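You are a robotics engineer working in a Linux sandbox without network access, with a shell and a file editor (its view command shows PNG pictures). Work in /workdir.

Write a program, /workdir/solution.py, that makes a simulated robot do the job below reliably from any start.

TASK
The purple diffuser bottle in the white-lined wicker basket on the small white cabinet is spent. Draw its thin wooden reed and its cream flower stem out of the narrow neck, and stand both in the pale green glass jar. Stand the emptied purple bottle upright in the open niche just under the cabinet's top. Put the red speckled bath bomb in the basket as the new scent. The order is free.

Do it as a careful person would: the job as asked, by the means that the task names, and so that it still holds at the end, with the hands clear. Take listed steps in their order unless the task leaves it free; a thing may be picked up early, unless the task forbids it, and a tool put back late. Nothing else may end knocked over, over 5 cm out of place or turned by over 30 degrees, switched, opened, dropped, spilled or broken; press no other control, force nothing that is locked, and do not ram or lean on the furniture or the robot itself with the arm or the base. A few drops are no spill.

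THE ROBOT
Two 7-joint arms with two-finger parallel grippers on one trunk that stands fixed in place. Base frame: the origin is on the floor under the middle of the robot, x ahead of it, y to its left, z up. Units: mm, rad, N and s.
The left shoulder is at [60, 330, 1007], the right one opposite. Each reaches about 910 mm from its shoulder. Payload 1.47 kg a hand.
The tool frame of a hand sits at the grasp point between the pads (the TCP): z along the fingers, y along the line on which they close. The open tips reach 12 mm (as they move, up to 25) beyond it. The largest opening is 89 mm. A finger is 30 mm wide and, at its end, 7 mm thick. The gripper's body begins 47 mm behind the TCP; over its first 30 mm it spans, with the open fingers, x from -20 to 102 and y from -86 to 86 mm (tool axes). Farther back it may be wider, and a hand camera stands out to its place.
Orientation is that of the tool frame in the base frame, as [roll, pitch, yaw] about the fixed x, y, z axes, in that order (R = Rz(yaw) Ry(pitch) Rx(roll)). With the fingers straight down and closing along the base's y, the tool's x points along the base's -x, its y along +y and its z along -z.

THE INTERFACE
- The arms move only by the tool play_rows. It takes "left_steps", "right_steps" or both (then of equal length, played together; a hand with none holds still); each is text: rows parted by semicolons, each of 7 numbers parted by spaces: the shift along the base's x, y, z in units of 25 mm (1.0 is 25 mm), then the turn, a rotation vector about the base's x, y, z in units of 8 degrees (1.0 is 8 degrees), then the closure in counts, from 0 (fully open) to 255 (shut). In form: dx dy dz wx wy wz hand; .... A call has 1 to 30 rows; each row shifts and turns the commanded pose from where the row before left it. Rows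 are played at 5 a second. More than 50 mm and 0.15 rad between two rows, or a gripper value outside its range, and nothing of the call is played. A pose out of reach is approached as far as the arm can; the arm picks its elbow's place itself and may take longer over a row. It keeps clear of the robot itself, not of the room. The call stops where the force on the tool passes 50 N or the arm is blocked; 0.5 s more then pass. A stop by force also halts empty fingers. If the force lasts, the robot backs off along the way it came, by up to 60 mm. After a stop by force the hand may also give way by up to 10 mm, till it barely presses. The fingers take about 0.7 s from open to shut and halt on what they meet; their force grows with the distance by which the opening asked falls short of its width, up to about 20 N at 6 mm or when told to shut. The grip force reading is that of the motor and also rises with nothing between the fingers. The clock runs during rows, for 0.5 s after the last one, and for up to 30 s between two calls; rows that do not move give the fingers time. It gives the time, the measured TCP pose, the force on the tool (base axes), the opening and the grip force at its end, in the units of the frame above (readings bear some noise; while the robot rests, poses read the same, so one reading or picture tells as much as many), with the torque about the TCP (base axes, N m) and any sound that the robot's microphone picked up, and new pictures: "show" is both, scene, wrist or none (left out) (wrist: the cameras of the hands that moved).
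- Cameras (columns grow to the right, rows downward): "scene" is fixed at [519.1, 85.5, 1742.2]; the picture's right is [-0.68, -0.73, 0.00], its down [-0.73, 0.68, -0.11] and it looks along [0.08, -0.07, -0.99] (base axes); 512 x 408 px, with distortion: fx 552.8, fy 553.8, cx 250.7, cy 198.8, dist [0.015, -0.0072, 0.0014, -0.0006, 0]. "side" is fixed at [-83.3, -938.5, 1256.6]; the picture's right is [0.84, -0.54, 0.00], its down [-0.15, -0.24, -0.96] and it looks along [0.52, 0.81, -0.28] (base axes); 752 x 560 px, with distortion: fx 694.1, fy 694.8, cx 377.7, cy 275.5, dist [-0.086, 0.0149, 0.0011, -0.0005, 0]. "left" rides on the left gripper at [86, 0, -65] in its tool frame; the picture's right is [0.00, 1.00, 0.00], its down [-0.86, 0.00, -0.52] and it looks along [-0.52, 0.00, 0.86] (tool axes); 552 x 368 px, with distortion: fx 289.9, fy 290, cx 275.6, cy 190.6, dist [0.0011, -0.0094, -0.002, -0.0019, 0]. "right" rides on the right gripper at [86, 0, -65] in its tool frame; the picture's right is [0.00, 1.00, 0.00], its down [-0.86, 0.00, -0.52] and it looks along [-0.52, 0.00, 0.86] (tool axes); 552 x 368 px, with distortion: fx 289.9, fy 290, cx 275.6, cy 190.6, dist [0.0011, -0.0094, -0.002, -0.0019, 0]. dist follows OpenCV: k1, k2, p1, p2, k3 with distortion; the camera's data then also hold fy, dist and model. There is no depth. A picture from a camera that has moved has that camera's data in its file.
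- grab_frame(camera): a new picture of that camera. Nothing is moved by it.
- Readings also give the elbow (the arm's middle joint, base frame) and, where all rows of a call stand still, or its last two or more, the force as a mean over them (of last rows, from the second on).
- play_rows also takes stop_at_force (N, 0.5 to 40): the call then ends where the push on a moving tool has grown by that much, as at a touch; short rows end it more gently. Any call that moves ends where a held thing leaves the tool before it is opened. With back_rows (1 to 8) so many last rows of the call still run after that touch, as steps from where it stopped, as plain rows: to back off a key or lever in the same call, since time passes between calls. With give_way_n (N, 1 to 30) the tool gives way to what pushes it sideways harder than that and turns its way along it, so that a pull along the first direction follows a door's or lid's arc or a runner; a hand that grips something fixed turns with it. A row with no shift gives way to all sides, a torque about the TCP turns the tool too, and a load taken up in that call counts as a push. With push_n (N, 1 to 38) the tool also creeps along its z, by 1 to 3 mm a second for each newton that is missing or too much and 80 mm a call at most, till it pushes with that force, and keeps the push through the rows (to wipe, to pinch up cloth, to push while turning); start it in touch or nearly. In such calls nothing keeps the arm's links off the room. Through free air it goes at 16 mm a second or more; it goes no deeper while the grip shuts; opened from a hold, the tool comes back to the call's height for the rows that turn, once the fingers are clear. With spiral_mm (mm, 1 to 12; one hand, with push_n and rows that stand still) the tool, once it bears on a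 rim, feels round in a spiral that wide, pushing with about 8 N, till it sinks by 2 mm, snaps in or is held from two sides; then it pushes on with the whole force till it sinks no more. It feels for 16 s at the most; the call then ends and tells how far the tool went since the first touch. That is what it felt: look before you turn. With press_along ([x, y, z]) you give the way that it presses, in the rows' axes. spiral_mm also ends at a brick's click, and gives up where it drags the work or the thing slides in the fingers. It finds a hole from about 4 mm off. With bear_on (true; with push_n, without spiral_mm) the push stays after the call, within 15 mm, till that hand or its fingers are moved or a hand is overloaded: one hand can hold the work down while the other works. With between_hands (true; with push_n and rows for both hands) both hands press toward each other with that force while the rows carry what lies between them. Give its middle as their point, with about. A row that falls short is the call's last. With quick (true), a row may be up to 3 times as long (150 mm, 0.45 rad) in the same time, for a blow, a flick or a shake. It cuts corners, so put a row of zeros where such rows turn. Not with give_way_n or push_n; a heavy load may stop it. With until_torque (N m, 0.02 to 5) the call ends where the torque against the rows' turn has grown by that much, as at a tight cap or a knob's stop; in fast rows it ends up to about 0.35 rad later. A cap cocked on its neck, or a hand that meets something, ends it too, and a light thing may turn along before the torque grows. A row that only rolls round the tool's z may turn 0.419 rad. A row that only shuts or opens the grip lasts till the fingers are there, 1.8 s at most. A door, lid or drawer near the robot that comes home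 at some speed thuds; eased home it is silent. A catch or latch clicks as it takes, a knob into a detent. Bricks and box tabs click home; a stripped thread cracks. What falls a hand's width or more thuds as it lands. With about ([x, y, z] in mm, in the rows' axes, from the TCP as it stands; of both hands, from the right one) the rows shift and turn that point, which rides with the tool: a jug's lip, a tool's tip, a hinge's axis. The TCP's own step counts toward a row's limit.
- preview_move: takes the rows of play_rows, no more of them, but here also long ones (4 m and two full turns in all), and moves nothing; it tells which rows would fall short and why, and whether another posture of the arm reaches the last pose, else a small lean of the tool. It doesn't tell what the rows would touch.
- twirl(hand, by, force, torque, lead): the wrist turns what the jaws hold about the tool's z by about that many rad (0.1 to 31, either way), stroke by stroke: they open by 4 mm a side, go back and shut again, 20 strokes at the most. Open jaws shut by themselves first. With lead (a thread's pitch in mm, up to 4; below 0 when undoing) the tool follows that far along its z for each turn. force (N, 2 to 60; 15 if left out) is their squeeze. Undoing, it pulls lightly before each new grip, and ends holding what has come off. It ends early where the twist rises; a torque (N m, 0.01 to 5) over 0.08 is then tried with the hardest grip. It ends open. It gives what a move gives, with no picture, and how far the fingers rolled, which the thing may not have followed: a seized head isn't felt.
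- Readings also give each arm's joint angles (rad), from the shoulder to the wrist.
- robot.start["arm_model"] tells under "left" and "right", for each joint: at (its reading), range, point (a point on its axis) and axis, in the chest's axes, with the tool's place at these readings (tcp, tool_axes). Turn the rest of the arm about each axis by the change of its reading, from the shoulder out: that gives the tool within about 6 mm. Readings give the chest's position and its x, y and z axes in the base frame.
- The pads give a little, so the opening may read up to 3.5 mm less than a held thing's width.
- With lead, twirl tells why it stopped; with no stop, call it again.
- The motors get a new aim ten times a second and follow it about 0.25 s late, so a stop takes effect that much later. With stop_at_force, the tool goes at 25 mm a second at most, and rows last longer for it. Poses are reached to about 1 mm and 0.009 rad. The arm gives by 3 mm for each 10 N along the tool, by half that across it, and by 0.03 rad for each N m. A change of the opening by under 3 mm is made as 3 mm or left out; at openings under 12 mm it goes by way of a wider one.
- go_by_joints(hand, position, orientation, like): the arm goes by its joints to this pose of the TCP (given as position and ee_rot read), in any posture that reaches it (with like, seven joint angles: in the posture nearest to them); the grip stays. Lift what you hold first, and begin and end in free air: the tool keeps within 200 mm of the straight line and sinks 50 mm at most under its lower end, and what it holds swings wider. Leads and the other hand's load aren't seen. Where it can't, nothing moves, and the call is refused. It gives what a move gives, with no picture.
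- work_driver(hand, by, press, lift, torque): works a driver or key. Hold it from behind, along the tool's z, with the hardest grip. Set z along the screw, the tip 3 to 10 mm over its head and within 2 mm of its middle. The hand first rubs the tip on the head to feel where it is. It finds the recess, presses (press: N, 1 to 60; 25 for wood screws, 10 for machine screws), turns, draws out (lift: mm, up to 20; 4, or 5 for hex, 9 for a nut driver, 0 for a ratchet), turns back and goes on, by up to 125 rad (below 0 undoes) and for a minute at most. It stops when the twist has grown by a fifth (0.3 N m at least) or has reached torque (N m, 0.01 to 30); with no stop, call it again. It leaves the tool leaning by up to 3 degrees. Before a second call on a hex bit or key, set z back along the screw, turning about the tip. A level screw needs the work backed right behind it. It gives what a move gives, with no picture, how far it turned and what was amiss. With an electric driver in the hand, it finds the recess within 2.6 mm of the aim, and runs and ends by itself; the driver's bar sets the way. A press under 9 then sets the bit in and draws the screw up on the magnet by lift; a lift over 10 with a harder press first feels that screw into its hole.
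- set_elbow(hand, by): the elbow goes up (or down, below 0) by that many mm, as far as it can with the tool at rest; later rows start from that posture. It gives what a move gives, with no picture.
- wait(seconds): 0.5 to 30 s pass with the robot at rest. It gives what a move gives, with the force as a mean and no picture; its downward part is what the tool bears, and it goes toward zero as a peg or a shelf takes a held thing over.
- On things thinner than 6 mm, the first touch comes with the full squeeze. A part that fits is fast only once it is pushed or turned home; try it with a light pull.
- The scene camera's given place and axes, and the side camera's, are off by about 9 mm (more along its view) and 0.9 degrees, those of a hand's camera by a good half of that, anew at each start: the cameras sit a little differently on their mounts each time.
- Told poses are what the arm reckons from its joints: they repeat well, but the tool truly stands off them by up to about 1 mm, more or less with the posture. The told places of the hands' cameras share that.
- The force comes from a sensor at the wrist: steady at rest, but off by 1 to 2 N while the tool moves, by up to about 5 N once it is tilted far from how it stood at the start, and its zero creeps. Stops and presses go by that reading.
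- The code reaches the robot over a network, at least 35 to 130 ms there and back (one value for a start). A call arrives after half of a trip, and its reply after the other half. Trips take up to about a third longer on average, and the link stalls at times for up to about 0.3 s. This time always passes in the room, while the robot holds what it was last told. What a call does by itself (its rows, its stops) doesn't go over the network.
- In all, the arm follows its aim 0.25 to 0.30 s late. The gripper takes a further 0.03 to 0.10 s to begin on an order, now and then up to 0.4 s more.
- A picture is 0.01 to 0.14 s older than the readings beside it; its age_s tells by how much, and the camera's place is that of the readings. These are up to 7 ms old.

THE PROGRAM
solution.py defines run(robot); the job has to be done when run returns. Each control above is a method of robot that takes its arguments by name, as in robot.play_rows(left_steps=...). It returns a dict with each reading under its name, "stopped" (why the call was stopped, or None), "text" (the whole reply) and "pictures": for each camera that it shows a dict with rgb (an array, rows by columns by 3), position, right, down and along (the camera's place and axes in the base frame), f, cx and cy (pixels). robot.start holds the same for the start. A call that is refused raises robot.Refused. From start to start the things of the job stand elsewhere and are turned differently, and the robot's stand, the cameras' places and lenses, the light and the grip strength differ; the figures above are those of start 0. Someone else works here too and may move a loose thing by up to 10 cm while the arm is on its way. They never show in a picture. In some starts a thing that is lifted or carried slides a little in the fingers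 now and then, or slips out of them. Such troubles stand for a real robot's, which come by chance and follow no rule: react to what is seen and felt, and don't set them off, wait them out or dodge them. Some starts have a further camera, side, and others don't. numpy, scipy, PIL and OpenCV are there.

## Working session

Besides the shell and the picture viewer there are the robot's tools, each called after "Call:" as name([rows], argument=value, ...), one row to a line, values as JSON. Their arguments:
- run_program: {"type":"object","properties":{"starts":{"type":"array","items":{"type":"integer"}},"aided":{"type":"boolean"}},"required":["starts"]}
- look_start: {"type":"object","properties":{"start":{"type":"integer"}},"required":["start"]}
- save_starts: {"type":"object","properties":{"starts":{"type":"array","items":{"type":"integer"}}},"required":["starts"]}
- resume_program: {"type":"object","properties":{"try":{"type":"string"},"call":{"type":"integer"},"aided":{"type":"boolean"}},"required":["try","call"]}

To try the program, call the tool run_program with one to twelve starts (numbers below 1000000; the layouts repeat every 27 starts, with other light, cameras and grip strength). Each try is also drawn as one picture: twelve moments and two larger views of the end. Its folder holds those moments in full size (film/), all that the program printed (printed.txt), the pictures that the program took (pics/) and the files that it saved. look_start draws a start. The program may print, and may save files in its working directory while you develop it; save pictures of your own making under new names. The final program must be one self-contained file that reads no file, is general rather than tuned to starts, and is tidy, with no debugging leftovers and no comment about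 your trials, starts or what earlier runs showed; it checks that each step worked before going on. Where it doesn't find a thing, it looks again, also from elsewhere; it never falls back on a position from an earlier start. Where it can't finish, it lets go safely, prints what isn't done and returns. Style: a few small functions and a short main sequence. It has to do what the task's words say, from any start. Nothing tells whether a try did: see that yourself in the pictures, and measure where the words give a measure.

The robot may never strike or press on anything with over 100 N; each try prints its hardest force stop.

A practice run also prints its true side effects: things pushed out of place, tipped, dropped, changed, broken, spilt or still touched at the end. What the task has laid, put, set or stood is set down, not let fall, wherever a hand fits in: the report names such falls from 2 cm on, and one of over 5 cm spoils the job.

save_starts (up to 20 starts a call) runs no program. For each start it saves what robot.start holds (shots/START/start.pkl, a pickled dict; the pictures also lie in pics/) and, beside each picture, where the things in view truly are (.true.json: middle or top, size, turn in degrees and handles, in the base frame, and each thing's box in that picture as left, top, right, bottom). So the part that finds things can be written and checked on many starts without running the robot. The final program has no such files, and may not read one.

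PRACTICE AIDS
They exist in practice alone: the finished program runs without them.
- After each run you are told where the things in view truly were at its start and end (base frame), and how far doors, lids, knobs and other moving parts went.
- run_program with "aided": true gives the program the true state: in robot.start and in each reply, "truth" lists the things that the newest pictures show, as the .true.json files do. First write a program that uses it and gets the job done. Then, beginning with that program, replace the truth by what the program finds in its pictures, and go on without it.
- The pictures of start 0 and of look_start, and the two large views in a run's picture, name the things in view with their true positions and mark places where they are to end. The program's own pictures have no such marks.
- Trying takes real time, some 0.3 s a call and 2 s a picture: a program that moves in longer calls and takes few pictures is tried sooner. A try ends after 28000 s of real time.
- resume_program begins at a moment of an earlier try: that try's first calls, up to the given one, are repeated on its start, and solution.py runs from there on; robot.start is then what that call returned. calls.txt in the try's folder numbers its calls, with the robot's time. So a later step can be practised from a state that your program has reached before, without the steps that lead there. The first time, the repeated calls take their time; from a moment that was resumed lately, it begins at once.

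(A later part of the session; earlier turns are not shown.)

```bash
cd /workdir; cat dev/c_see.py
```

```text
# ---------------------------------------------------------------- pictures

def blur(image, sigma):
    return cv2.GaussianBlur(image, (0, 0), sigma)


def ramp(values, low, high):
    return np.clip((values - low) / (high - low), 0, 1)


def thin(image, low, high):
    """A map of the narrow lines that stand out above their surroundings."""
    ridges = cv2.morphologyEx(blur(image, .8), cv2.MORPH_TOPHAT, cv2.getStructuringElement(cv2.MORPH_ELLIPSE, (13, 13)))
    return blur(ramp(ridges, low, high), 1.5)


def colour_cast(rgb):
    """The tint of the picture's white and grey parts."""
    pixels = rgb[::3, ::3].reshape(-1, 3)
    pixels = pixels[(pixels.min(1) > 80) & (pixels.max(1) < 235)]
    tints, cast = pixels / pixels.mean(1, keepdims=True), np.array([.98, 1, 1.02])
    for radius in (.12, .07, .05):
        alike = np.linalg.norm(tints - cast, axis=1) < radius
        cast = np.median(tints[alike], 0) if alike.any() else cast
    return cast.astype(np.float32)


class View:
    """A picture of a hand's camera, as maps of the colours sought."""

    def __init__(self, picture, correction):
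        self.axes = np.column_stack([picture['right'], picture['down'], picture['along']])
        self.place = picture['position'] + self.axes @ correction
        self.lens = np.array([[picture['f'], 0, picture['cx']], [0, picture.get('fy', picture['f']), picture['cy']], [0, 0, 1]])
        maps = cv2.initUndistortRectifyMap(self.lens, np.array(picture.get('dist', np.zeros(5))), None, self.lens,
                                           picture['rgb'].shape[1::-1], cv2.CV_32FC1)
        rgb = blur(cv2.remap(picture['rgb'].astype(np.float32), *maps, cv2.INTER_LINEAR, borderMode=cv2.BORDER_REPLICATE), .6)
        cast = colour_cast(rgb)
        self.rgb = np.minimum(rgb / cast, 255 / cast.max())
        grey = self.rgb.mean(2)
        r, g, b = np.moveaxis(self.rgb / (grey[..., None] + 25), 2, 0)
        lit = ramp(grey / np.percentile(grey, 80), .3, .42)
        self.light, self.blue = np.log(grey + 25), np.log(self.rgb[..., 2] + 25)
        self.cyan, self.yellow = (g + b) / 2 - r, np.minimum(r, g + .05) - b
        self.straw = thin(self.yellow, .02, .07)
        self.colour = {'bomb': blur(ramp(r - g - abs(g - b), .03, .12), 1),
                       'bottle': ramp(np.minimum(b - g, 3 * (r - g) + .05), .06, .16),
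                       'jar': ramp(blur(np.minimum(g - r + .015, g - b), 1), .02, .05) * lit}

    def project(self, points):
        q = (points - self.place) @ self.axes @ self.lens.T
        return q[..., :2] / np.maximum(q[..., 2:], 1)

    def sample(self, image, pixels):
        return cv2.remap(image, pixels.astype(np.float32), None, cv2.INTER_LINEAR, borderMode=cv2.BORDER_REPLICATE)

    def inside(self, pixels):
        return ((pixels > 2) & (pixels < np.array(self.light.shape[::-1]) - 3)).all(-1)

    def across(self, image, starts, ends, side, count):
        """An image's values left of, on and right of many sets of lines, and whether those lie in the picture."""
        a, b = self.project(starts), self.project(ends)
        normal = unit(b - a + 1e-6)[..., None, ::-1] * [side, -side]
        pixels = np.linspace(a, b, 2 * count + 1, axis=-2)[..., 1::2, :]
        values = [self.sample(image, (pixels + k * normal).reshape(len(a), -1, 2)) for k in (1, 0, -1)]
        return (*values, self.inside(pixels).reshape(len(a), -1))

    def erase(self, points):
        """Takes what lies within some points out of the map of stems."""
        hull = cv2.convexHull(self.project(points).round().astype(np.int32))
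        cv2.polylines(cv2.fillConvexPoly(self.straw, hull, 0), [hull], True, 0, 9)

    # Each of the following fits is told for many guesses at once, and is about 1 at best.

    def body_fit(self, name, p, axes):
        """How well a body's colour fills its outline and ends there."""
        image, ways = self.colour[name], slant(np.arange(0, 360, 10), 90)[:, :2]
        pixels = self.project(riding(BODY[name], p, axes)).astype(np.float32)
        edge = np.take_along_axis(pixels, (ways.astype(np.float32) @ pixels.swapaxes(1, 2)).argmax(2)[..., None], 1)
        middle = edge.mean(1, keepdims=True)
        step = sum(self.sample(image, edge - d * ways) - self.sample(image, edge + d * ways) for d in (1, 2.5, 4)) / 3
        filling = sum(self.sample(image, middle + t * (edge - middle)) for t in (.4, .75)) / 2
        return ((.6 * step + .4 * filling) * self.inside(edge)).mean(1)

    def edge_fit(self, image, edges, p, axes, contrast, sides=(1.5, 3, 6)):
        """How clearly an image is higher on the left of some edges than on their right."""
        starts, ends = riding(edges[:, 0], p, axes), riding(edges[:, 1], p, axes)
        samples = [self.across(image, starts, ends, side, 12) for side in sides]
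        return np.mean([(np.tanh((left - right) / contrast) * seen).mean(1) for left, _, right, seen in samples], 0)

    def line_fit(self, p, axes, start, end):
        """How clearly a stretch of a stem shows. A stem seen end on counts for little."""
        line = riding(np.outer([start, end], UP), p, axes)
        left, on, right, seen = self.across(self.straw, line[:, :1], line[:, 1:], 7, 30)
        breadth = np.linalg.norm(np.cross(axes[..., 2], unit(line[:, 0] - self.place)), axis=1)
        return (np.maximum(on - np.maximum(left, right), 0) * seen).mean(1) * ramp(breadth, .1, .45)

    def petal_fit(self, p, axes):
        """How clearly the sixteen petals of the flower show. Seen edge on, they tell nothing."""
        angles = np.arange(64) * 360 / 64
        ring = riding(HEAD_MIDDLE + 27 * slant(0, angles), p, axes)
        wave = self.sample(self.blue, self.project(ring)) * np.exp(16j * np.radians(angles))
        facing = abs((unit(ring.mean(1) - self.place) * axes[..., 1]).sum(1))
        return np.tanh((abs(wave.reshape(-1, 4, 16).mean(2)).mean(1) + wave.mean(1).real) / .1) * ramp(facing, .3, .55)


# ---------------------------------------------------------------- finding things

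def floor_poses(x):
    """Poses on the floor, from rows of x, y and yaw."""
    return x * [1, 1, 0], turn(UP, x[..., 2])


def camera_correction(shots):
    """How far a hand's camera sits off its told place, in its own axes, from the open fingers in (picture, pose) pairs."""
    views, y = [(View(picture, np.zeros(3)), pose) for picture, pose in shots], FULL_OPEN / 2
    edges = np.array([[[15, y + 7, 1], [15, y + 7, 9]], [[15, y + 6, 12], [15, y + 1, 12]],
                      [[11, y, 12], [-11, y, 12]], [[-15, y, 8], [-15, y, -16]]])
    edges = np.vstack([edges, edges[:, ::-1] * [1, -1, 1]])

    def score(x):
        return -sum(view.edge_fit(view.light, edges, p - x @ view.axes.T, axes, .6, (1, 2, 4, 8)) for view, (p, axes) in views)
    return search(score, [-14, -14, -24], [14, 14, 24], 3000, 9)[0]


def find_body(name, views, middle, within):
    """Where an upright body stands, within some distances of a place, and how well it fits there."""
    def score(x):
        return np.mean([view.body_fit(name, x, UPRIGHT) for view in views], 0)
    return search(score, middle - np.array(within), middle + np.array(within), int(200 + within[0] * within[1] / 30), 7)


def find_tipped_bottle(views, middle):
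    """The pose of a bottle that leans or lies near a place, and how well it fits."""
    def poses(x):
        axes = turn(UP, x[..., 2]) @ turn(ACROSS, x[..., 3])
        return (x[..., :3] - 54 * axes[..., 2]) * [1, 1, 0] + (middle[2] + 21 * axes[..., 2:, 0] ** 2) * UP, axes

    def score(x):
        return np.mean([view.body_fit('bottle', *poses(x)) for view in views], 0)
    x, best = search(score, [*middle[:2] - 70, -180, 0], [*middle[:2] + 70, 180, 93], 3000, 9)
    return poses(x), best


def find_cabinet(views, middle):
    """The cabinet's x, y and yaw, from the edges of its top, its left side and the slit under its niche."""
    edges = np.array([[[102, -180, 782], [102, -20, 782]], [[-100, -194, 779], [100, -194, 779]],
                      [[-105, 170, 782], [-105, -170, 782]], [[-105, 187, 760], [-105, 187, 570]],
                      [[-103, -150, 560], [-103, 120, 560]], [[-97, 120, 560], [-97, -150, 560]]])

    def score(x):
        return np.mean([view.edge_fit(view.light, edges, *floor_poses(x), .15) for view in views], 0)
    return search(score, middle - [90, 150, 15], middle + [90, 150, 15], 5000, 8)


def basket_sides(half_x, half_y, z, trim=.12):
    corners = np.array([[half_x, -half_y, z], [half_x, half_y, z], [-half_x, half_y, z], [-half_x, -half_y, z]])
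    along = np.roll(corners, -1, 0) - corners
    return np.stack([corners + trim * along, corners + (1 - trim) * along], 1)


def sides_facing(view, basket):
    eye = (view.place - level(basket, 0)) @ turn(UP, basket[2])
    return np.array([eye[0] > 110, eye[1] > 125, eye[0] < -110, eye[1] < -125])


def find_basket(views, middle, within):
    """The basket's x, y and yaw, from its white rim and the band of wicker below."""
    def fit(view, poses):
        facing = sides_facing(view, middle)
        rim = np.where(facing[:, None, None], basket_sides(80, 95, 869)[:, ::-1], basket_sides(87, 102, 869))
        wicker = np.vstack([basket_sides(83, 98, 829)[facing, ::-1], basket_sides(77, 91, 784)[facing]])
        band = view.edge_fit(view.yellow, wicker, *poses, .12) * facing.sum() / 3 if facing.any() else 0
        return view.edge_fit(view.light, rim, *poses, .1) + band

    def score(x):
        return np.mean([fit(view, floor_poses(x)) for view in views], 0)
    return search(score, middle - within, middle + within, int(400 + within[0] * within[1] / 2), 8)


def find_tin(views, basket):
    """The pose of the tin that stands on edge in the basket, from the rings of dots on its lid."""
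    circle, weights = slant(np.arange(0, 360, 15), 90), {3: -1, 16: .7, 24: -.7, 35: .8, 39: .8, 48: -.6}
    inside = basket_inside(basket, 1)

    def poses(x):
        return x * [1, 1, 0] + 829 * UP, aim(x[..., 2], 0)

    def fit(view, p, axes):
        facing = (unit(p - view.place) * axes[..., 2]).sum(1) > .25
        return facing * sum(weight * view.sample(view.cyan, view.project(riding(radius * circle, p, axes))).mean(1)
                            for radius, weight in weights.items())

    def score(x):
        excess = np.maximum(inside(riding(rings((42, 0), (42, 28))[::5], *poses(x))).max(1), 0)
        return np.max([fit(view, *poses(x)) for view in views], 0) - .01 * excess
    x, best = search(score, [basket[0] - 70, basket[1] - 85, -30], [basket[0] + 70, basket[1] + 85, 130], 10000, 8)
    return poses(x), best


def find_stem(name, views, vessel, base, known=None):
    """The pose of a stem that leans in the bottle or in the jar, and how well it fits. If it is known to have leant some
    way, other ways have to fit better to be believed."""
    floor, mouth, mouth_r, floor_r, least, most = {'bottle': (6, 106, 9.5, 19, 0, 19), 'jar': (4, 74, 27, 26, 24, 39)}[vessel]

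    def poses(x):
        azimuth, lean, slack, aside, spin = x.T
        axes = turn(slant(azimuth + 90, 90), lean) @ turn(UP, spin)
        rest = base + mouth * UP + (mouth_r - slack[..., None]) * slant(azimuth + aside, 90)
        return rest - (mouth - floor) / axes[..., 2:, 2] * axes[..., 2], axes

    def fit(pose):
        if name == 'reed':
            shaft, tip = (np.array([view.line_fit(*pose, *part) for view in views]) for part in ((110, 196), (196, 228)))
            return (.3 * shaft + .7 * np.sqrt(shaft * tip)).mean(0)
        petals = np.array([view.petal_fit(*pose) for view in views])
        petals = petals.max(0) + .4 * petals.min(0)
        shaft = np.mean([view.line_fit(*pose, *((35, 122) if vessel == 'jar' else (90, 150))) for view in views], 0)
        return .25 * petals + .75 * shaft if vessel == 'jar' else petals * (.5 + .5 * shaft)

    def score(x):
        p, axes = poses(x)
        doubt = 0 if known is None else .4 * np.maximum(np.linalg.norm(axes[..., 2] - known, axis=1) - .15, 0)
        return fit((p, axes)) - .03 * np.maximum(np.hypot(*(p - base)[:, :2].T) - floor_r, 0) - doubt
    x = search(score, [-180, least, 0, -60, -180], [180, most, 7, 60, 180], 4000 if name == 'reed' else 15000)[0]
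    within = np.array([180 / (1 + x[1]), 3, 3, 20, 180])
    x, best = max((search(score, x - k * within, x + k * within, 3000, 8) for k in (1, .15)), key=lambda found: found[1])
    return poses(x), best


def find_held(hand, views, before=None):
    """Corrects where a thing sits in the fingers, between which it can shift and turn. A stem is told from what lies
    behind it by a view from before it came."""
    name, (p, axes) = hand.thing, hand.pose
    if before:
        views[0].straw = np.maximum(thin(views[0].yellow - before.yellow, .025, .07), thin(views[0].light - before.light, .06, .16))

    def holds(x):
        spin = turn(ACROSS, x[..., 1])
        return spin @ hand.hold[0] + x * [1, 0, 1], spin @ hand.hold[1]

    def fit(view, pose):
        if name == 'reed':
            ends = [view.line_fit(*pose, *a) - view.line_fit(*pose, *b) for a, b in (((0, 20), (-22, -2)), ((215, 231), (233, 253)))]
            return .6 * view.line_fit(*pose, 0, 170) + .2 * sum(ends)
        if name == 'flower':
            end = view.line_fit(*pose, 0, 20) - view.line_fit(*pose, -22, -2)
            return .55 * view.line_fit(*pose, 0, 122) + .2 * end + .25 * view.petal_fit(*pose)
        return view.body_fit(name, *pose)

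    def score(x):
        place, frame = holds(x)
        pose = p + place @ axes.T, axes @ frame
        return np.mean([fit(view, pose) for view in views], 0) - .001 * np.hypot(x[:, 0], x[:, 2]) - .001 * abs(x[:, 1])
    within = np.array([25, 90 if name == 'bottle' else 25, 25])
    x, best = search(score, -within, within, 3000, 9)
    if best < .25:
        raise Trouble(f'the {name} is not to be seen in the {hand.name} hand')
    hand.hold = holds(x)


class World:
    """What has been found: the cabinet and the basket, the poses of the things, and in or on what each of them is."""

    def __init__(self):
        self.cabinet = self.basket = None
        self.poses, self.places = {}, dict.fromkeys(['tin', 'jar', *GOAL])

    def __getitem__(self, name):
        if not self.places[name]:
            raise Trouble(f'the {name} was not found')
        return self.poses[name][0]

    def note(self, name, place, pose):
        """A thing that has no place keeps its last pose, as an obstacle."""
        self.places[name] = place
        if place:
            self.poses[name] = pose

    def take(self, name):
        self.places[name] = None
        return self.poses.pop(name)

    def locate_body(self, name, views):
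        """Seeks a body on the cabinet's top and in the basket."""
        rise = BOMB_R if name == 'bomb' else 0
        middle, within = ([700, 0, 0], [260, 350, 0]) if self.cabinet is None else (self.cabinet, [110, 200, 0])
        p, _ = find_body(name, views, level(middle, TOP_Z + rise + 2), within)
        in_basket = name == 'bottle' if self.basket is None else basket_inside(self.basket, 3)(level(p, RIM_Z)) < 0
        p, fit = find_body(name, views, level(p, (BASKET_FLOOR_Z if in_basket else TOP_Z) + rise), [12, 12, 0])
        pose = p, UPRIGHT
        if name == 'bottle' and fit < .6:
            tipped, better = find_tipped_bottle(views, p)
            if better > fit + .1:
                pose, fit = tipped, better
        self.note(name, None if fit < .25 else 'basket' if in_basket else 'top', pose)

    def confirm(self, name, views):
        """Finds a body anew, and tells by how little it is off. The stems in it go with it."""
        was = self[name]
        self.locate_body(name, views)
        shift = self[name] - was
        for stem in STEM_LENGTH:
            if self.places[stem] == name:
                self.poses[stem] = shifted(self.poses[stem], shift)
        if np.linalg.norm(shift) > 15:
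            raise Trouble(f'the {name} has been moved')
        return shift

    def locate_stem(self, name, views):
        """Seeks a stem in the bottle, and then in the jar."""
        if self.places['bottle'] in ('basket', 'top') and self.places[name] != 'jar':
            pose, fit = find_stem(name, views, 'bottle', self['bottle'])
            if fit > {'reed': .15, 'flower': .28}[name]:
                return self.note(name, 'bottle', pose)
        wicker = np.concatenate([basket_sides(86, 101, 830, 0), basket_sides(79, 94, 782, 0)], 1)
        for view in views:
            for side in wicker[sides_facing(view, self.basket)]:
                view.erase(riding(side, *floor_poses(self.basket)))
        known = self.poses[name][1][:, 2] if name in self.poses and near(self.poses[name], self.poses['jar'], 45, 4) else None
        pose, fit = find_stem(name, views, 'jar', self['jar'], known)
        self.note(name, 'jar' if fit > .2 else None, pose)

    def locate_basket(self, views):
        """Seeks the basket and the tin in it."""
        basket, fit = find_basket(views, level(self['bottle'], 0) if self.basket is None else self.basket, np.array([110, 110, 25]))
        if fit < .5:
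            raise Trouble('the basket was not found')
        self.basket = basket
        pose, fit = find_tin(views, basket)
        if fit > .12:
            self.note('tin', 'basket', pose)

    def confirm_basket(self, views):
        here, anywhere = (find_basket(views, self.basket, np.array(within))[1] for within in ([10, 10, 4], [110, 110, 25]))
        if here < .75 * anywhere:
            raise Trouble('the basket has been moved')

    def locate_all(self, views, held):
        for name in ('jar', 'bomb', 'bottle'):
            if name not in held and self.places[name] != GOAL.get(name, ''):
                self.locate_body(name, views)
        if self.cabinet is None:
            cabinet, fit = find_cabinet(views, level(self['jar'] + self['bomb'] + 2 * self['bottle'], 0) / 4)
            if fit < .25:
                raise Trouble('the cabinet was not found')
            self.cabinet = cabinet
        self.locate_basket(views)
        if 'reed' not in held:
            self.locate_stem('reed', views)
        if self.places['reed'] == 'jar':
            for view in views:
                view.erase(riding(BODY['reed'][4:], *self.poses['reed']))
        if 'flower' not in held:
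            self.locate_stem('flower', views)
```

```bash
cd /workdir; diff dev_bak_013/d_jobs.py dev/d_jobs.py; diff dev_bak_013/b_rig.py dev/b_rig.py; diff dev_bak_013/c_see.py dev/c_see.py; cat dev/z_debug.py dev/y_drop.py
```

```text
29,31d28
<         for hand in (left, right):
<             hand.travel(shifted(lookout(hand, world), aside), obstacles(world))
<             hand.grip(0 if hand.thing else FULL_OPEN)
32a30,32
>             for hand in (left, right):
>                 hand.travel(shifted(lookout(hand, world), aside), obstacles(world))
>                 hand.grip(0 if hand.thing else FULL_OPEN)
33a34,35
>             if all(place or name in held for name, place in world.places.items()):
>                 return
36,37d37
<         if all(place or name in held for name, place in world.places.items()):
<             return
104c104
<     x = np.stack(np.meshgrid(np.arange(-120, 121, 12), [0, -15, 15, 30], [0, -7, 7], indexing='ij'), -1).reshape(-1, 3).astype(float)
---
>     x = grid(np.arange(-120, 121, 12), [0, -15, 15, 30], [0, -7, 7])
113,115c113,114
<     order = np.argsort(-merit)
<     order = order[np.sort(np.unique(x[order, 0], return_index=True)[1])][:10]
<     return x[order], merit[order]
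---
>     best = best_of_each(x[:, 0], merit)[:10]
>     return x[best], merit[best]
152,159c151,167
< def lip_grip(hand, world, *skip):
<     """The pose in which to grip the bottle by its lip."""
<     aside = np.array([0, 10, -10, 20, -20, 30, -30])
<     axes = aim(hand.heading(world['bottle']) + aside, 35)
<     p = world['bottle'] + 97 * UP - 8 * axes[..., 2]
<     room = np.min([clearance(hand_cloud(56), p - d * axes[..., 2], axes, obstacles(world, 'bottle', *skip)) for d in (0, 40, 80)], 0)
<     best = np.argmax(np.minimum(room, 8) + within_reach(hand, p, axes) - abs(aside) / 20)
<     return p[best], axes[best]
---
> def lip(world):
>     return world['bottle'] + 97 * world.poses['bottle'][1][:, 2]
> 
> 
> def plan_lip_grips(hand, world):
>     """Grips on the lip of the bottle, be it standing or tipped, and their merits. They leave its body free for the
>     other hand."""
>     x, heading = grid(np.arange(0, 360, 5), np.arange(5, 36, 6), [0, 180], [8, 16]), hand.heading(lip(world))
>     x = x[(x[:, 1] == 5) | (x[:, 2] == 0)]
>     axes = world.poses['bottle'][1] @ aim(heading + x[:, 0], x[:, 1], x[:, 2])
>     p, shapes = lip(world) - x[:, 3:] * axes[..., 2], obstacles(world, 'bottle')
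>     if world.places['bottle'] == 'basket':
>         shapes = obstacles(world, 'bottle', 'basket') + [hollow(lambda q: q[..., 2] - RIM_Z, basket_inside(world.basket, 3))]
>     room = np.min([clearance(hand_cloud(46), p - d * axes[..., 2], axes, shapes) for d in (0, 35, 80)], 0)
>     unusual = 2 * Rot.from_matrix(axes @ aim(heading, 35).T).magnitude() + x[:, 3] / 8
>     merit = np.minimum(room, 8) + within_reach(hand, p, axes) - unusual
>     return [((p[i], axes[i]), merit[i]) for i in best_of_each(x[:, 1] + x[:, 2], merit) if room[i] > -12]
166,169c174,179
<     left.grip(56)
<     grip = lip_grip(left, world)
<     left.travel(backed(grip, 100), obstacles(world), then=[grip, shifted(grip, 120 * UP)])
<     grip = shifted(grip, world.confirm(name, [left.look()]))
---
>     left.grip(46)
>     grips, thought = plan_lip_grips(left, world), lip(world)
>     paths = [([backed(grip, 100), grip, shifted(grip, 120 * UP)], merit) for grip, merit in grips]
>     grip = grips[left.travel_to_any(paths, obstacles(world))][0]
>     world.confirm(name, [left.look()])
>     grip = shifted(grip, lip(world) - thought)
171c181
<     left.move(backed(grip, 60), grip, step=15.)
---
>     left.move(backed(grip, 60), grip, step=12.)
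183c193
<     thought = giver.held()[0]
---
>     thought = giver.held()
185c195,197
<     grip = shifted(grip, giver.held()[0] - thought)
---
>     if giver.thing == 'bottle' and (giver.held()[1][2, 2] < .98 or giver.pose[1][2, 2] < -.72):
>         raise Trouble('the bottle has turned in the fingers')
>     grip = shifted(grip, giver.held()[0] - thought[0])
191,192c191,192
<         if stopped:
<             raise Trouble(f'the {self.name} arm was stopped: {stopped}')
---
>         if stopped or abs(self.read('joint angles') - posture).max() > 1:
>             raise Trouble(f'the {self.name} arm did not get to its posture: {stopped or "it took another"}')
37c37
<         grid = cv2.initUndistortRectifyMap(self.lens, np.array(picture.get('dist', np.zeros(5))), None, self.lens,
---
>         maps = cv2.initUndistortRectifyMap(self.lens, np.array(picture.get('dist', np.zeros(5))), None, self.lens,
39c39
<         rgb = blur(cv2.remap(picture['rgb'].astype(np.float32), *grid, cv2.INTER_LINEAR, borderMode=cv2.BORDER_REPLICATE), .6)
---
>         rgb = blur(cv2.remap(picture['rgb'].astype(np.float32), *maps, cv2.INTER_LINEAR, borderMode=cv2.BORDER_REPLICATE), .6)
134a135,146
> def find_tipped_bottle(views, middle):
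>     """The pose of a bottle that leans or lies near a place, and how well it fits."""
>     def poses(x):
>         axes = turn(UP, x[..., 2]) @ turn(ACROSS, x[..., 3])
>         return (x[..., :3] - 54 * axes[..., 2]) * [1, 1, 0] + (middle[2] + 21 * axes[..., 2:, 0] ** 2) * UP, axes
> 
>     def score(x):
>         return np.mean([view.body_fit('bottle', *poses(x)) for view in views], 0)
>     x, best = search(score, [*middle[:2] - 70, -180, 0], [*middle[:2] + 70, 180, 93], 3000, 9)
>     return poses(x), best
> 
> 
174c186
<     inside = box(basket, [-78, -93, 0], [78, 93, 1000])
---
>     inside = basket_inside(basket, 1)
229c241
<         spin = turn(np.array([0, 1, 0]), x[..., 1])
---
>         spin = turn(ACROSS, x[..., 1])
245c257,258
<     x, best = search(score, [-25, -25, -25], [25, 25, 25], 3000, 9)
---
>     within = np.array([25, 90 if name == 'bottle' else 25, 25])
>     x, best = search(score, -within, within, 3000, 9)
278c291
<         in_basket = name == 'bottle' if self.basket is None else box(self.basket, [-80, -95, 0], [80, 95, 1000])(p) < 0
---
>         in_basket = name == 'bottle' if self.basket is None else basket_inside(self.basket, 3)(level(p, RIM_Z)) < 0
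280c293,298
<         self.note(name, None if fit < .25 else 'basket' if in_basket else 'top', (p, UPRIGHT))
---
>         pose = p, UPRIGHT
>         if name == 'bottle' and fit < .6:
>             tipped, better = find_tipped_bottle(views, p)
>             if better > fit + .1:
>                 pose, fit = tipped, better
>         self.note(name, None if fit < .25 else 'basket' if in_basket else 'top', pose)


# ================================================================ DEBUG (not part of the final program)
import pickle, builtins, traceback, time, sys
np.set_printoptions(precision=0, suppress=True, linewidth=250)
_out = open('trace.txt', 'w')
class G: stage = 'start'; t = 0; hands = {}; seen = {}; log = []; world = None; moves = []
def print(*a, **k): builtins.print(f't{G.t:.0f}', *a, file=_out, flush=True)
def _truth(rep):
    G.t = rep.get('clock') or G.t
    for t in rep.get('truth') or []:
        n = t['name'].split()[-1]
        if n == 'jar' and 'centre' not in t and G.seen.get(n, {}).get('tilt'): continue
        if n not in ('niche', 'basket', 'jar', 'bomb', 'bottle', 'tin', 'reed', 'flower'): continue
        c = np.array(t.get('centre', t.get('top')), float)
        if 'centre' not in t: c[2] = {'jar': 820, 'basket': 826}.get(n, c[2])
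        old, rel = G.seen.get(n), {}
        for k, h in G.hands.items():
            if h.thing == n: rel[k] = h.pose[1].T @ (c - h.pose[0])
        G.seen[n] = dict(t, c=c, rel=rel)
        if old is None: continue
        both = [k for k in rel if k in old['rel']]
        if both and min(np.linalg.norm(rel[k] - old['rel'][k]) for k in both) < 2.5:
            for k in both: rel[k] = old['rel'][k]
        elif both: print(f"!! {G.stage}: {n} slid", *[f'{old["rel"][k]}->{rel[k]}' for k in both], 'at', c, 'tilt', t.get('tilt'))
        elif np.linalg.norm(old['c'] - c) < 2.5: G.seen[n]['c'] = old['c']
        elif not rel: print(f"{'!!' if n not in STEM_LENGTH else ' m'} {G.stage}: {n} {old['c']}->{c} yaw {t.get('yaw')} tilt {t.get('tilt')}")
def _mid(n, pose):
    p, A = pose
    return p + A @ {'reed': 115.5 * UP, 'flower': np.array([0, -5, 96]), 'bottle': 54 * UP, 'bomb': -0 * UP, 'jar': 38 * UP, 'tin': 14 * UP}[n]
def _err(n, pose): return (_mid(n, pose) - G.seen[n]['c']).round().astype(int) if n in G.seen else _mid(n, pose).round().astype(int)
_call = Hand.call
def call(self, control, **a):
    G.hands[self.name] = self
    def wrapped(**a):
        try: r = control(**a)
        except self.robot.Refused: print('!! refused', self.name, np.round(100 * self.read('joint angles')), self.pose[0], '->', np.round(100 * np.array(a.get('like', 0))), np.array(a.get('position', 0))); raise
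        self.reading = r; _truth(r); q = self.read('joint angles')
        G.moves.append(dict(hand=self.name, t=G.t, stage=G.stage, q=q, pose=self.pose, w=self.width, f=self.read('wrist_force'), args=a))
        if 'like' in a and (abs(q - a['like']).max() > .4 or np.linalg.norm(self.pose[0] - a['position']) > 4):
            print('!! swing off', self.name, np.round(100 * (q - a['like'])), self.pose[0] - a['position'])
        if np.linalg.norm(self.read('wrist_force')) > 8: print('!! force', G.stage, self.name, self.read('wrist_force'))
        for line in r['text'].split('\n'):
            if line and not line.startswith(('left_', 'right_', 'clock', 'chest', 'truth')) and 'joints allow' not in line and 'as much as was asked' not in line: print('   TEXT', G.stage, line[:170])
        return r
    return _call(self, wrapped, **a)
Hand.call = call
def picture(self):
    pictures = []
    while len(pictures) < 3 and all((p['pictures'][self.name]['rgb'].min(2) > 240).mean() > .1 for p in pictures):
        pictures.append(self.robot.grab_frame(camera=self.name))
    r = min(pictures, key=lambda p: p['pictures'][self.name]['rgb'].mean()); _truth(r)
    G.log.append(dict(tag=G.stage, caller=[f.name for f in traceback.extract_stack()[-4:-1]], cam=self.name, pic=r['pictures'][self.name], truth=r.get('truth'), t=G.t, tries=len(pictures),
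                      hands={k: (h.pose, h.thing, h.hold, h.width, h.correction) for k, h in G.hands.items()}))
    return r['pictures'][self.name]
Hand.picture = picture
def _wrap(name, after):
    f = globals()[name]
    def g(*a, **k):
        r = f(*a, **k); after(r, *a); return r
    globals()[name] = g
_wrap('find_body', lambda r, n, v, m, w: w[0] < 50 and print(f'   #{len(G.log)-1} body', n, _err(n, (r[0], UPRIGHT)), f'{r[1]:.2f}'))
_wrap('find_stem', lambda r, n, v, ves, *b: print(f'   #{len(G.log)-1} stem', n, ves, _err(n, r[0]), f'{r[1]:.2f} az {bearing(r[0][1][:, 2]):.0f}'))
_wrap('find_tipped_bottle', lambda r, *a: print('   tipped', _err('bottle', r[0]), f'{r[1]:.2f} tilt {np.degrees(np.arccos(r[0][1][2, 2])):.0f} az {bearing(r[0][1][:, 2]):.0f}', _mid('bottle', r[0]) - level(G.world.basket if G.world.basket is not None else np.zeros(3), 0)))
_wrap('plan_lip_grips', lambda r, *a: print('   lip plan', np.array([x[1] for x in r])))
_wrap('find_tin', lambda r, *a: print('   tin', _err('tin', r[0]), f'{r[1]:.2f} yaw {bearing(r[0][1][:, 2]) - 90:.0f}'))
_wrap('find_basket', lambda r, *a: print('   basket', r[0] - (G.seen['basket']['c'] * [1, 1, 0] if 'basket' in G.seen else 0), f'{r[1]:.2f}'))
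_wrap('find_cabinet', lambda r, *a: print('   cabinet', r[0], r[0] - (G.seen['niche']['c'] * [1, 1, 0] if 'niche' in G.seen else 0), f'{r[1]:.2f}'))
_wrap('camera_correction', lambda r, *a: print('   correction', r))
_wrap('plan_bomb', lambda r, h, s, w, *a: G.stage.endswith('bomb') and print('   plan', h.name, w, np.array([x[2] for x in r])))
_wrap('plan_leanings', lambda r, *a: print('   leanings', (r[0][:4, 0] % 360), r[1][:4]))
_held = find_held
def find_held(hand, views, before=None):
    was = _err(hand.thing, hand.held()); _held(hand, views, before)
    print(f'   #{len(G.log)-1} held', hand.thing, was, '->', _err(hand.thing, hand.held()), f'tilt {np.degrees(np.arccos(min(1, hand.held()[1][2, 2]))):.0f}/', G.seen.get(hand.thing, {}).get('tilt'))
_take, _let, _plan = Hand.take, Hand.let_go, Hand.plan
def take(self, name, pose):
    try: _take(self, name, pose)
    finally: print('   take', self.name, name, 'w', self.width, _err(name, pose))
def let_go(self, width):
    print('   let go', self.name, self.thing, 'foot', self.held()[0], _err(self.thing, self.held()), 'F', self.read('wrist_force')); _let(self, width)
def plan(self, path, shapes):
    r = _plan(self, path, shapes)
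    if r is None: print('   no way', self.name, G.stage, path[0][0])
    return r
Hand.take, Hand.let_go, Hand.plan = take, let_go, plan
_tta = Hand.travel_to_any
def tta(self, options, shapes):
    q = self.read('joint angles'); i = _tta(self, options, shapes); L = abs(self.read('joint angles') - q).max()
    if L > (2.2 if self.thing else 3.3) or i: print('   route', self.name, self.thing, G.stage, f'option {i} L {L:.1f}')
    return i
Hand.travel_to_any = tta
_attempt = attempt
def attempt(step, left, right, world, *more):
    G.stage = step.__name__.replace('stem', more[0] if more else ''); G.hands = {'left': left, 'right': right}; G.world = world
    def noisy(*a):
        try: step(*a)
        except Trouble as e: print('!! TROUBLE', G.stage, e); raise
    if step not in (set_aside, transfer): print('--', G.stage)
    if step is back_off:
        try: noisy(left, right, world)
        except Trouble: pass
    else: _attempt(noisy, left, right, world, *more)
def _stage(fn):
    f = globals()[fn]
    def g(left, right, world, name):
        G.stage = fn.split('_')[0] + '_' + name; print('--', G.stage); return f(left, right, world, name)
    globals()[fn] = g
for _n in ('fetch_stem', 'put_stem', 'fetch_bottle', 'put_bottle', 'fetch_bomb', 'put_bomb'): _stage(_n)
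_run = run
def run(robot):
    _truth(robot.start)
    try: _run(robot)
    except Exception: print('!! FAIL', traceback.format_exc()[-900:])
    finally:
        pickle.dump(G.log, open('log.pkl', 'wb')); pickle.dump(dict(moves=G.moves, start=robot.start), open('moves.pkl', 'wb'))


# ---- practice only: let the bottle fall once
_withdraw = Hand.withdraw
def withdraw(self):
    if self.thing == 'bottle' and self.name == 'left' and G.stage == 'fetch_bottle' and not getattr(G, 'dropped', 0):
        G.dropped = 1; rng = np.random.default_rng(int(abs(self.pose[0]).sum() * 1000))
        p, axes = self.pose; az, lean = rng.uniform(0, 360), rng.uniform(8, 22)
        self.move((p + 70 * UP, turn(slant(az, 90), lean) @ axes), step=15.)
        self.thing = None; self.grip(50); self.call(self.robot.wait, seconds=2)
        self.way_out = [shifted(self.pose, 40 * UP)]
        raise Trouble('PRACTICE DROP')
    _withdraw(self)
Hand.withdraw = withdraw
```

```bash
cd /workdir; ls runs | tail -30; for s in 56 63; do echo == $s; cut -c1-190 runs/014_start$s/trace.txt | awk '/fetch_bottle/{f=1} f' | head -70; done
```

```text
011_start326
011_start362
012_start33
012_start34
012_start38
012_start42
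012_start46
012_start47
012_start48
012_start49
012_start57
012_start69
013_start33
013_start34
013_start38
013_start42
013_start46
013_start47
013_start48
013_start49
013_start57
013_start69
014_start54
014_start55
014_start56
014_start58
014_start59
014_start62
014_start63
014_start96
== 56
t98 -- fetch_bottle
t101    lip plan [ 7.  7.  5. -4.]
t106    #20 body bottle [-1  1  0] 0.69
t109    take left bottle w 33.5 [-1  1  0]
t112 !! fetch_bottle: bottle [835.  75. 915.]->[839.  70. 841.] yaw -21.0 tilt 1
t115 !! TROUBLE fetch_bottle PRACTICE DROP
t115 PRACTICE DROP
t115 -- back_off
t121 -- survey
t123    #22 body jar [0 2 0] 0.62
t123    #22 body bomb [-2  2  1] 0.89
t123    #22 body bottle [0 1 0] 0.76
t123    basket [-0.  3.  3.] 1.11
t123    tin [1 3 0] 0.34 yaw -12
t123    #22 stem reed jar [0 3 1] 0.44 az 125
t123    #22 stem flower jar [2 5 6] 0.48 az 169
t123 -- fetch_bottle
t125    lip plan [  6.   6.   3.  -5. -14.]
t131    #23 body bottle [0 1 0] 0.65
t136    take left bottle w 33.5 [0 1 0]
t138 -- put_bottle
t150    route right None put_bottle option 0 L 4.0
t152 !! put_bottle: bottle slid [-35.  -0.  42.]->[-178.   19.  304.] at [846. -61. 805.] tilt 89
t152 !! swing off left [-13.  17.   9. -11.  -9.  -9.   6.] [ 56.  12. -38.]
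t152    TEXT put_bottle stopped (left hand): the held thing left the tool; the commanded pose is now the measured one
t152 !! TROUBLE put_bottle the bottle slipped out of the left hand
t152 the bottle slipped out of the left hand
t152 -- back_off
t153 !! back_off: bottle [846. -61. 805.]->[861. -49. 803.] yaw -139.0 tilt 92
t156 -- survey
t159    #25 body jar [0 1 0] 0.62
t159    #25 body bomb [-3  0  1] 0.89
t159    #25 body bottle [-5  6 33] 0.35
t159    tipped [-7 -3 14] 0.81 tilt 74 az 137 [  69. -178.  817.]
t159    basket [-0. -1.  2.] 1.17
t159    tin [2 3 0] 0.35 yaw -12
t159    #25 stem reed jar [-1  2  2] 0.43 az 125
t159    #25 stem flower jar [0 4 5] 0.49 az 164
t159 -- fetch_bottle
t162    lip plan [-11.]
t184 !! refused left [ -61.  -64.  113.  215. -108.   96. -139.] [ 520.  162. 1207.] -> [-110.  -77.  169.  211. -148.  122. -172.] [ 553.  124. 1169.]
t192 !! fetch_bottle: basket [785. 123. 826.]->[789. 126. 826.] yaw 2.0 tilt None
t192 !! fetch_bottle: tin [775. 138. 829.]->[778. 140. 829.] yaw -10.0 tilt 0
t192 !! swing off left [ 24.  14. -14.  30.  18.  -1.   9.] [-49.  -2.  39.]
t192    TEXT fetch_bottle stops so far: 1, the hardest at 80 N
t192    TEXT fetch_bottle stopped (left hand): the force on the tool passed its limit at 80 N (the readings are from after the stop); the commanded pose is now the measured one
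t192 !! TROUBLE fetch_bottle the left arm did not get to its posture: stopped (left hand): the force on the tool passed its limit at 80 N (the readings are from after the stop); the commande
t192 the left arm did not get to its posture: stopped (left hand): the force on the tool passed its limit at 80 N (the readings are from after the stop); the commanded pose is now the measur
t192 -- back_off
t194    TEXT back_off stops so far: 1, the hardest at 80 N
t196    TEXT back_off stops so far: 1, the hardest at 80 N
t197    TEXT back_off stops so far: 1, the hardest at 80 N
t198    TEXT back_off stops so far: 1, the hardest at 80 N
t200    TEXT back_off stops so far: 1, the hardest at 80 N
t201    TEXT back_off stops so far: 1, the hardest at 80 N
t203    TEXT back_off stops so far: 1, the hardest at 80 N
t203 -- survey
t204    TEXT survey stops so far: 1, the hardest at 80 N
t204    #27 body jar [-1  0  0] 0.61
t204    #27 body bomb [-3  0  1] 0.89
t204    #27 body bottle [-8  9 33] 0.36
t204    tipped [-8 -7 21] 0.59 tilt 62 az 143 [  68. -178.  824.]
t204    basket [-1. -1.  4.] 1.18
t204    tin [1 3 0] 0.34 yaw -10
t204    #27 stem reed jar [-1  3  2] 0.43 az 126
t204    #27 stem flower jar [1 5 4] 0.50 az 161
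t204 -- fetch_bottle
t206    TEXT fetch_bottle stops so far: 1, the hardest at 80 N
t206    lip plan [-11. -11. -19. -40. -64. -86. -89.]
t238    TEXT fetch_bottle stops so far: 1, the hardest at 80 N
== 63
t103 -- fetch_bottle
t106    lip plan [ 7.  7.  5. -4.]
t111    #20 body bottle [-1 -1  0] 0.69
t115    take left bottle w 33.6 [-1 -1  0]
t117    TEXT fetch_bottle stopped in row 5 (left hand): the held thing left the tool; the commanded pose is now the measured one
t117 !! TROUBLE fetch_bottle the bottle slipped out of the left hand
t117 the bottle slipped out of the left hand
t117 -- back_off
t123 -- survey
t125    #22 body jar [0 0 0] 0.57
t125    #22 body bomb [-3  1  1] 0.82
t125    #22 body bottle [-4 -1  0] 0.79
t125    basket [-2.  2.  3.] 1.07
t125    tin [-2  3  0] 0.33 yaw -12
t125    #22 stem reed jar [-4 -1  1] 0.40 az 113
t125    #22 stem flower jar [ -2 -23   3] 0.37 az 168
t125 -- fetch_bottle
t128    lip plan [ 7.  7.  5. -2.]
t132    #23 body bottle [-1 -1  0] 0.69
t136    take left bottle w 32.5 [-1 -1  0]
t139 -- put_bottle
t150 !! put_bottle: bottle slid [-37.   0.  33.]->[-39.  -0.  35.] at [ 645.   15. 1093.] tilt 6
t152 !! put_bottle: bottle slid [-39.  -0.  35.]->[-47.  -0.  38.] at [ 498.    3. 1062.] tilt 5
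t152    #24 held bottle [ 1 -2 12] -> [-1  0 -5] tilt 4/ 5
t156    take right bottle w 40.9 [-1 -1 -5]
t156    let go left bottle foot [ 500.    0. 1003.] [-1 -1 -5] F [ 1.  1. -1.]
t164 !! put_bottle: bottle slid [19.  6. -2.]->[20.  1. -3.] at [ 459.  -36. 1084.] tilt 1
t176    let go right bottle foot [694.  30. 555.] [-3  0 -5] F [-0.  0. -0.]
t180    #25 body bottle [-3  1  0] 0.75
t180 -- survey
t195    #27 body jar [-1  2  0] 0.54
t195    #27 body bomb [-3  2  1] 0.80
t195    basket [-2.  2.  3.] 1.09
t195    tin [-2  3  0] 0.34 yaw -12
t195    #27 stem reed jar [-3  3  2] 0.42 az 116
t195    #27 stem flower jar [ -1 -11   3] 0.38 az 168
t195 -- fetch_bomb
t199    plan right 70 [7. 6. 5. 4.]
t208    #28 body bomb [-2  1  1] 0.86
t212    take right bomb w 59.7 [-2  1  1]
t214 -- put_bomb
t214    plan right 66 [-5. -5. -5. -6.]
t214    plan left 66 [ 6.  5.  4. -3.]
t234    #29 held bomb [-1 -1  1] -> [0 1 1] tilt 26/ 33
t238    take left bomb w 59.7 [-1  3  0]
t238    let go right bomb foot [ 471.    2. 1080.] [-1  3  0] F [ 0.  0. -2.]
t252    basket [-1.  3.  1.] 1.17
t252    basket [-2.  3.  1.] 1.17
t257    let go left bomb foot [747.  77. 819.] [-1  2  3] F [-0.  0.  0.]
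t258 !! put_bomb: bomb [748.  75. 816.]->[749.  82. 816.] yaw -132.0 tilt 71
t260 !! put_bomb: bomb [749.  82. 816.]->[745.  73. 816.] yaw -131.0 tilt 75
t260    #31 body bomb [-1  1  0] 0.68
t260 -- survey
t270    #33 body jar [-1  0  0] 0.56
t270    basket [-2.  2.  3.] 1.09
t270    tin [ 31 -67   0] 0.38 yaw -107
t270    #33 stem reed jar [-3  3  2] 0.43 az 116
t270    #33 stem flower jar [ -1 -12   3] 0.35 az 164
t270 All done.
```

```bash
cd /workdir; grep -H -E 'slid|slipped' runs/01[0-4]_*/trace.txt runs/00[6-9]_*/trace.txt | grep -v -E '014_start(58|62)' | sed 's/runs\///; s/\/trace.txt//' | cut -c1-140 | awk '{k=$1; sub(/:.*/,"",k); n[k]++; if (n[k]<=4) print}' | head -90
```

```text
010_start111:t151 !! put_bottle: bottle slid [15. -3. -4.]->[14. -1. -2.] at [ 501.   -1. 1072.] tilt 1
010_start146:t107 !! put_reed: reed slid [-68.  -1.  57.]->[-71.  -0.  59.] at [ 633. -195.  907.] tilt 29
010_start146:t131 !! TROUBLE fetch_bottle the bottle slipped out of the left hand
010_start146:t131 the bottle slipped out of the left hand
010_start146:t169 !! put_bottle: bottle slid [16. -1. -3.]->[12.  0. -3.] at [ 427.    0. 1141.] tilt 1
010_start39:t48 !! put_flower: flower slid [-27.  -1.  66.]->[-32.  -1.  65.] at [ 668.  -51. 1003.] tilt 4
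010_start39:t50 !! put_flower: flower slid [-32.  -1.  65.]->[-38.  -2.  65.] at [667. -48. 973.] tilt 4
010_start39:t166 !! put_bottle: bottle slid [18. -3. -3.]->[17. -0. -3.] at [504. -67. 943.] tilt 23
010_start61:t248 !! put_bomb: bomb slid [-2. -1.  5.]->[-3. -0. -0.] at [ 709. -135. 1031.] tilt 1
010_start61:t263 !! back_off: bomb slid [-3. -0. -0.]->[-6. -0. -6.] at [ 537. -124. 1043.] tilt 10
010_start61:t285 !! back_off: bomb slid [-6. -0. -6.]->[ -7.  -0. -10.] at [ 629. -100. 1066.] tilt 27
010_start61:t286 !! back_off: bomb slid [ -7.  -0. -10.]->[ -9.  -0. -13.] at [ 554. -144. 1098.] tilt 43
011_start130:t42 !! put_flower: flower slid [-32.   0.  57.]->[-33.  -2.  60.] at [ 610.    9. 1279.] tilt 30
011_start142:t139 !! put_bottle: bottle slid [16. -2. -3.]->[15.  1. -3.] at [ 459.  -37. 1096.] tilt 1
011_start142:t143 !! put_bottle: bottle slid [15.  1. -3.]->[15.  0. -6.] at [479.  17. 676.] tilt 0
011_start142:t212 !! put_bomb: bomb slid [-2. -0.  3.]->[-3.  0. -1.] at [ 549. -139. 1444.] tilt 34
011_start182:t34 !! put_flower: flower slid [-30.  -1.  62.]->[-30.   4.  62.] at [ 695.  -62. 1008.] tilt 1
011_start182:t36 !! put_flower: flower slid [-30.   4.  62.]->[-30.  -2.  62.] at [696. -59. 980.] tilt 0
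011_start215:t28 !! put_flower: flower slid [-30.  -1.  62.]->[-34.  -1.  62.] at [ 819.  114. 1024.] tilt 3
011_start215:t222 !! put_bomb: bomb slid [-1.  0.  6.]->[0. 0. 3.] at [ 700.   -3. 1085.] tilt 11
011_start224:t36 !! put_flower: flower slid [-31.  -1.  61.]->[-38.  -1.  62.] at [ 713.  -23. 1045.] tilt 10
011_start224:t41 !! put_flower: flower slid [-38.  -1.  62.]->[-44.  -1.  62.] at [ 755. -165.  969.] tilt 2
011_start224:t124 !! TROUBLE fetch_bottle the bottle slipped out of the left hand
011_start224:t124 the bottle slipped out of the left hand
011_start258:t45 !! put_flower: flower slid [-30.  -1.  61.]->[-38.  -1.  62.] at [ 523.  -54. 1001.] tilt 5
011_start258:t178 !! put_bottle: bottle slid [19. -1. -3.]->[16.  0. -2.] at [415. 107. 755.] tilt 21
011_start258:t321 !! set_aside: bottle slid [16.  0. -2.]->[13.  0. -3.] at [ 406.  -57. 1149.] tilt 7
011_start258:t322 !! set_aside: bottle slid [13.  0. -3.]->[ 9. -1. -2.] at [ 395.   30. 1131.] tilt 7
011_start286:t133 !! put_bottle: bottle slid [14. -1. -3.]->[15.  1. -1.] at [524.  59. 846.] tilt 53
011_start286:t220 !! put_bomb: bomb slid [ 0.  3. 11.]->[-3.  1. 11.] at [ 688.   -4. 1074.] tilt 119
011_start326:t136 !! put_bottle: bottle slid [15.  0. -3.]->[16.  1. -1.] at [517.  65. 935.] tilt 43
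011_start326:t151 !! put_bottle: bottle slid [16.  1. -1.]->[14.  1. -3.] at [748.  34. 614.] tilt 0
011_start362:t151 !! put_bottle: bottle slid [16. -3. -4.]->[15. -1. -4.] at [ 497.    2. 1074.] tilt 1
012_start38:t41 !! put_flower: flower slid [-36.  -1.  61.]->[-40.  -1.  62.] at [ 656. -168. 1000.] tilt 4
013_start33:t137 !! put_bottle: bottle slid [15. -3. -3.]->[15. -1. -3.] at [ 498.    1. 1073.] tilt 1
013_start38:t27 !! put_flower: flower slid [-32.  -1.  60.]->[-38.  -1.  61.] at [ 721.  -26. 1022.] tilt 2
013_start42:t157 !! TROUBLE fetch_bottle the bottle slipped out of the left hand
013_start42:t157 the bottle slipped out of the left hand
013_start42:t266 !! put_bomb: bomb slid [-3. -1. 12.]->[-1.  2. 12.] at [586.  80. 914.] tilt 13
013_start46:t38 !! put_flower: flower slid [-37.  -1.  59.]->[-43.  -1.  61.] at [ 675.   54. 1033.] tilt 7
013_start46:t152 !! put_bottle: bottle slid [14. -2. -4.]->[13.  0. -5.] at [548.  66. 958.] tilt 4
013_start47:t36 !! put_flower: flower slid [-30.  -2.  62.]->[-30.   1.  62.] at [ 694.  -56. 1007.] tilt 2
013_start47:t37 !! put_flower: flower slid [-30.   1.  62.]->[-29.  -2.  62.] at [695. -52. 978.] tilt 0
013_start47:t224 !! put_bomb: bomb slid [0. 2. 7.]->[1. 1. 4.] at [ 601.  -35. 1112.] tilt 73
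013_start47:t228 !! put_bomb: bomb slid [1. 1. 4.]->[3. 1. 1.] at [736.  77. 923.] tilt 108
013_start48:t138 !! put_bottle: bottle slid [16. -3. -3.]->[17. -0. -2.] at [ 500.    1. 1074.] tilt 1
013_start48:t230 !! put_bomb: bomb slid [-6. -0.  8.]->[-4.  2.  8.] at [ 471.   -1. 1076.] tilt 66
013_start57:t132 !! put_bottle: bottle slid [16. -2. -3.]->[15.  1. -2.] at [ 494.   27. 1165.] tilt 36
013_start69:t151 !! put_bottle: bottle slid [19. -5. -4.]->[18. -2. -2.] at [ 498.    4. 1074.] tilt 1
013_start69:t177 !! put_bottle: bottle slid [18. -2. -2.]->[18. -0. -4.] at [ 424.  180. 1256.] tilt 54
014_start54:t36 !! put_flower: flower slid [-30.  -2.  60.]->[-30.  -5.  60.] at [ 652.  -31. 1008.] tilt 1
014_start54:t38 !! put_flower: flower slid [-30.  -5.  60.]->[-30.  -2.  61.] at [654. -28. 974.] tilt 1
014_start54:t188 !! put_bottle: bottle slid [15. -0. -3.]->[16.  2. -2.] at [521.  74. 960.] tilt 4
014_start54:t266 !! put_bomb: bomb slid [-1. -0. 11.]->[ 2. -1. 10.] at [647. 162. 951.] tilt 32
014_start55:t182 !! put_bottle: bottle slid [16. -5. -3.]->[16. -2. -2.] at [ 498.    4. 1075.] tilt 0
014_start56:t77 !! put_reed: reed slid [-68.  -0.  57.]->[-68.   3.  57.] at [ 720.  -88. 1026.] tilt 1
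014_start56:t78 !! put_reed: reed slid [-68.   3.  57.]->[-68.   0.  57.] at [ 722.  -86. 1000.] tilt 1
014_start56:t152 !! put_bottle: bottle slid [-35.  -0.  42.]->[-178.   19.  304.] at [846. -61. 805.] tilt 89
014_start56:t152 !! TROUBLE put_bottle the bottle slipped out of the left hand
014_start59:t43 !! put_flower: flower slid [-30.   1.  62.]->[-29.   2.  60.] at [ 632. -136.  895.] tilt 28
014_start59:t87 !! put_reed: reed slid [-70.   2.  56.]->[-71.  -0.  54.] at [641. -95. 917.] tilt 28
014_start59:t174 !! put_bottle: bottle slid [17. -3. -6.]->[16.  0. -4.] at [ 458.  -38. 1098.] tilt 1
014_start63:t117 !! TROUBLE fetch_bottle the bottle slipped out of the left hand
014_start63:t117 the bottle slipped out of the left hand
014_start63:t150 !! put_bottle: bottle slid [-37.   0.  33.]->[-39.  -0.  35.] at [ 645.   15. 1093.] tilt 6
014_start63:t152 !! put_bottle: bottle slid [-39.  -0.  35.]->[-47.  -0.  38.] at [ 498.    3. 1062.] tilt 5
014_start96:t113 !! put_reed: reed slid [-68.   1.  58.]->[-70.  -0.  57.] at [515. -15. 910.] tilt 28
014_start96:t321 !! put_bomb: bomb slid [-2. -0.  7.]->[-2. -1.  5.] at [ 565.   15. 1036.] tilt 6
014_start96:t324 !! put_bomb: bomb slid [-2. -1.  5.]->[-2. -0.  2.] at [586.  68. 921.] tilt 13
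009_start27:t147 !! put_bottle: bottle slid [16. -3. -6.]->[15. -1. -4.] at [471. -26. 928.] tilt 26
009_start50:t258 !! put_bomb: bomb slid [-2.  1.  4.]->[ -2.  12. -12.] at [757. 114. 892.] tilt 9
009_start50:t260 !! back_off: bomb slid [ -2.  12. -12.]->[-2.  2.  3.] at [732. 116. 897.] tilt 11
009_start50:t279 !! put_bomb: bomb slid [-2.  2.  3.]->[-2. -0.  5.] at [ 593.   51. 1080.] tilt 30
009_start50:t298 !! put_bomb: bomb slid [-1.  3. 10.]->[-4.  2. 12.] at [780. 226. 913.] tilt 105
```

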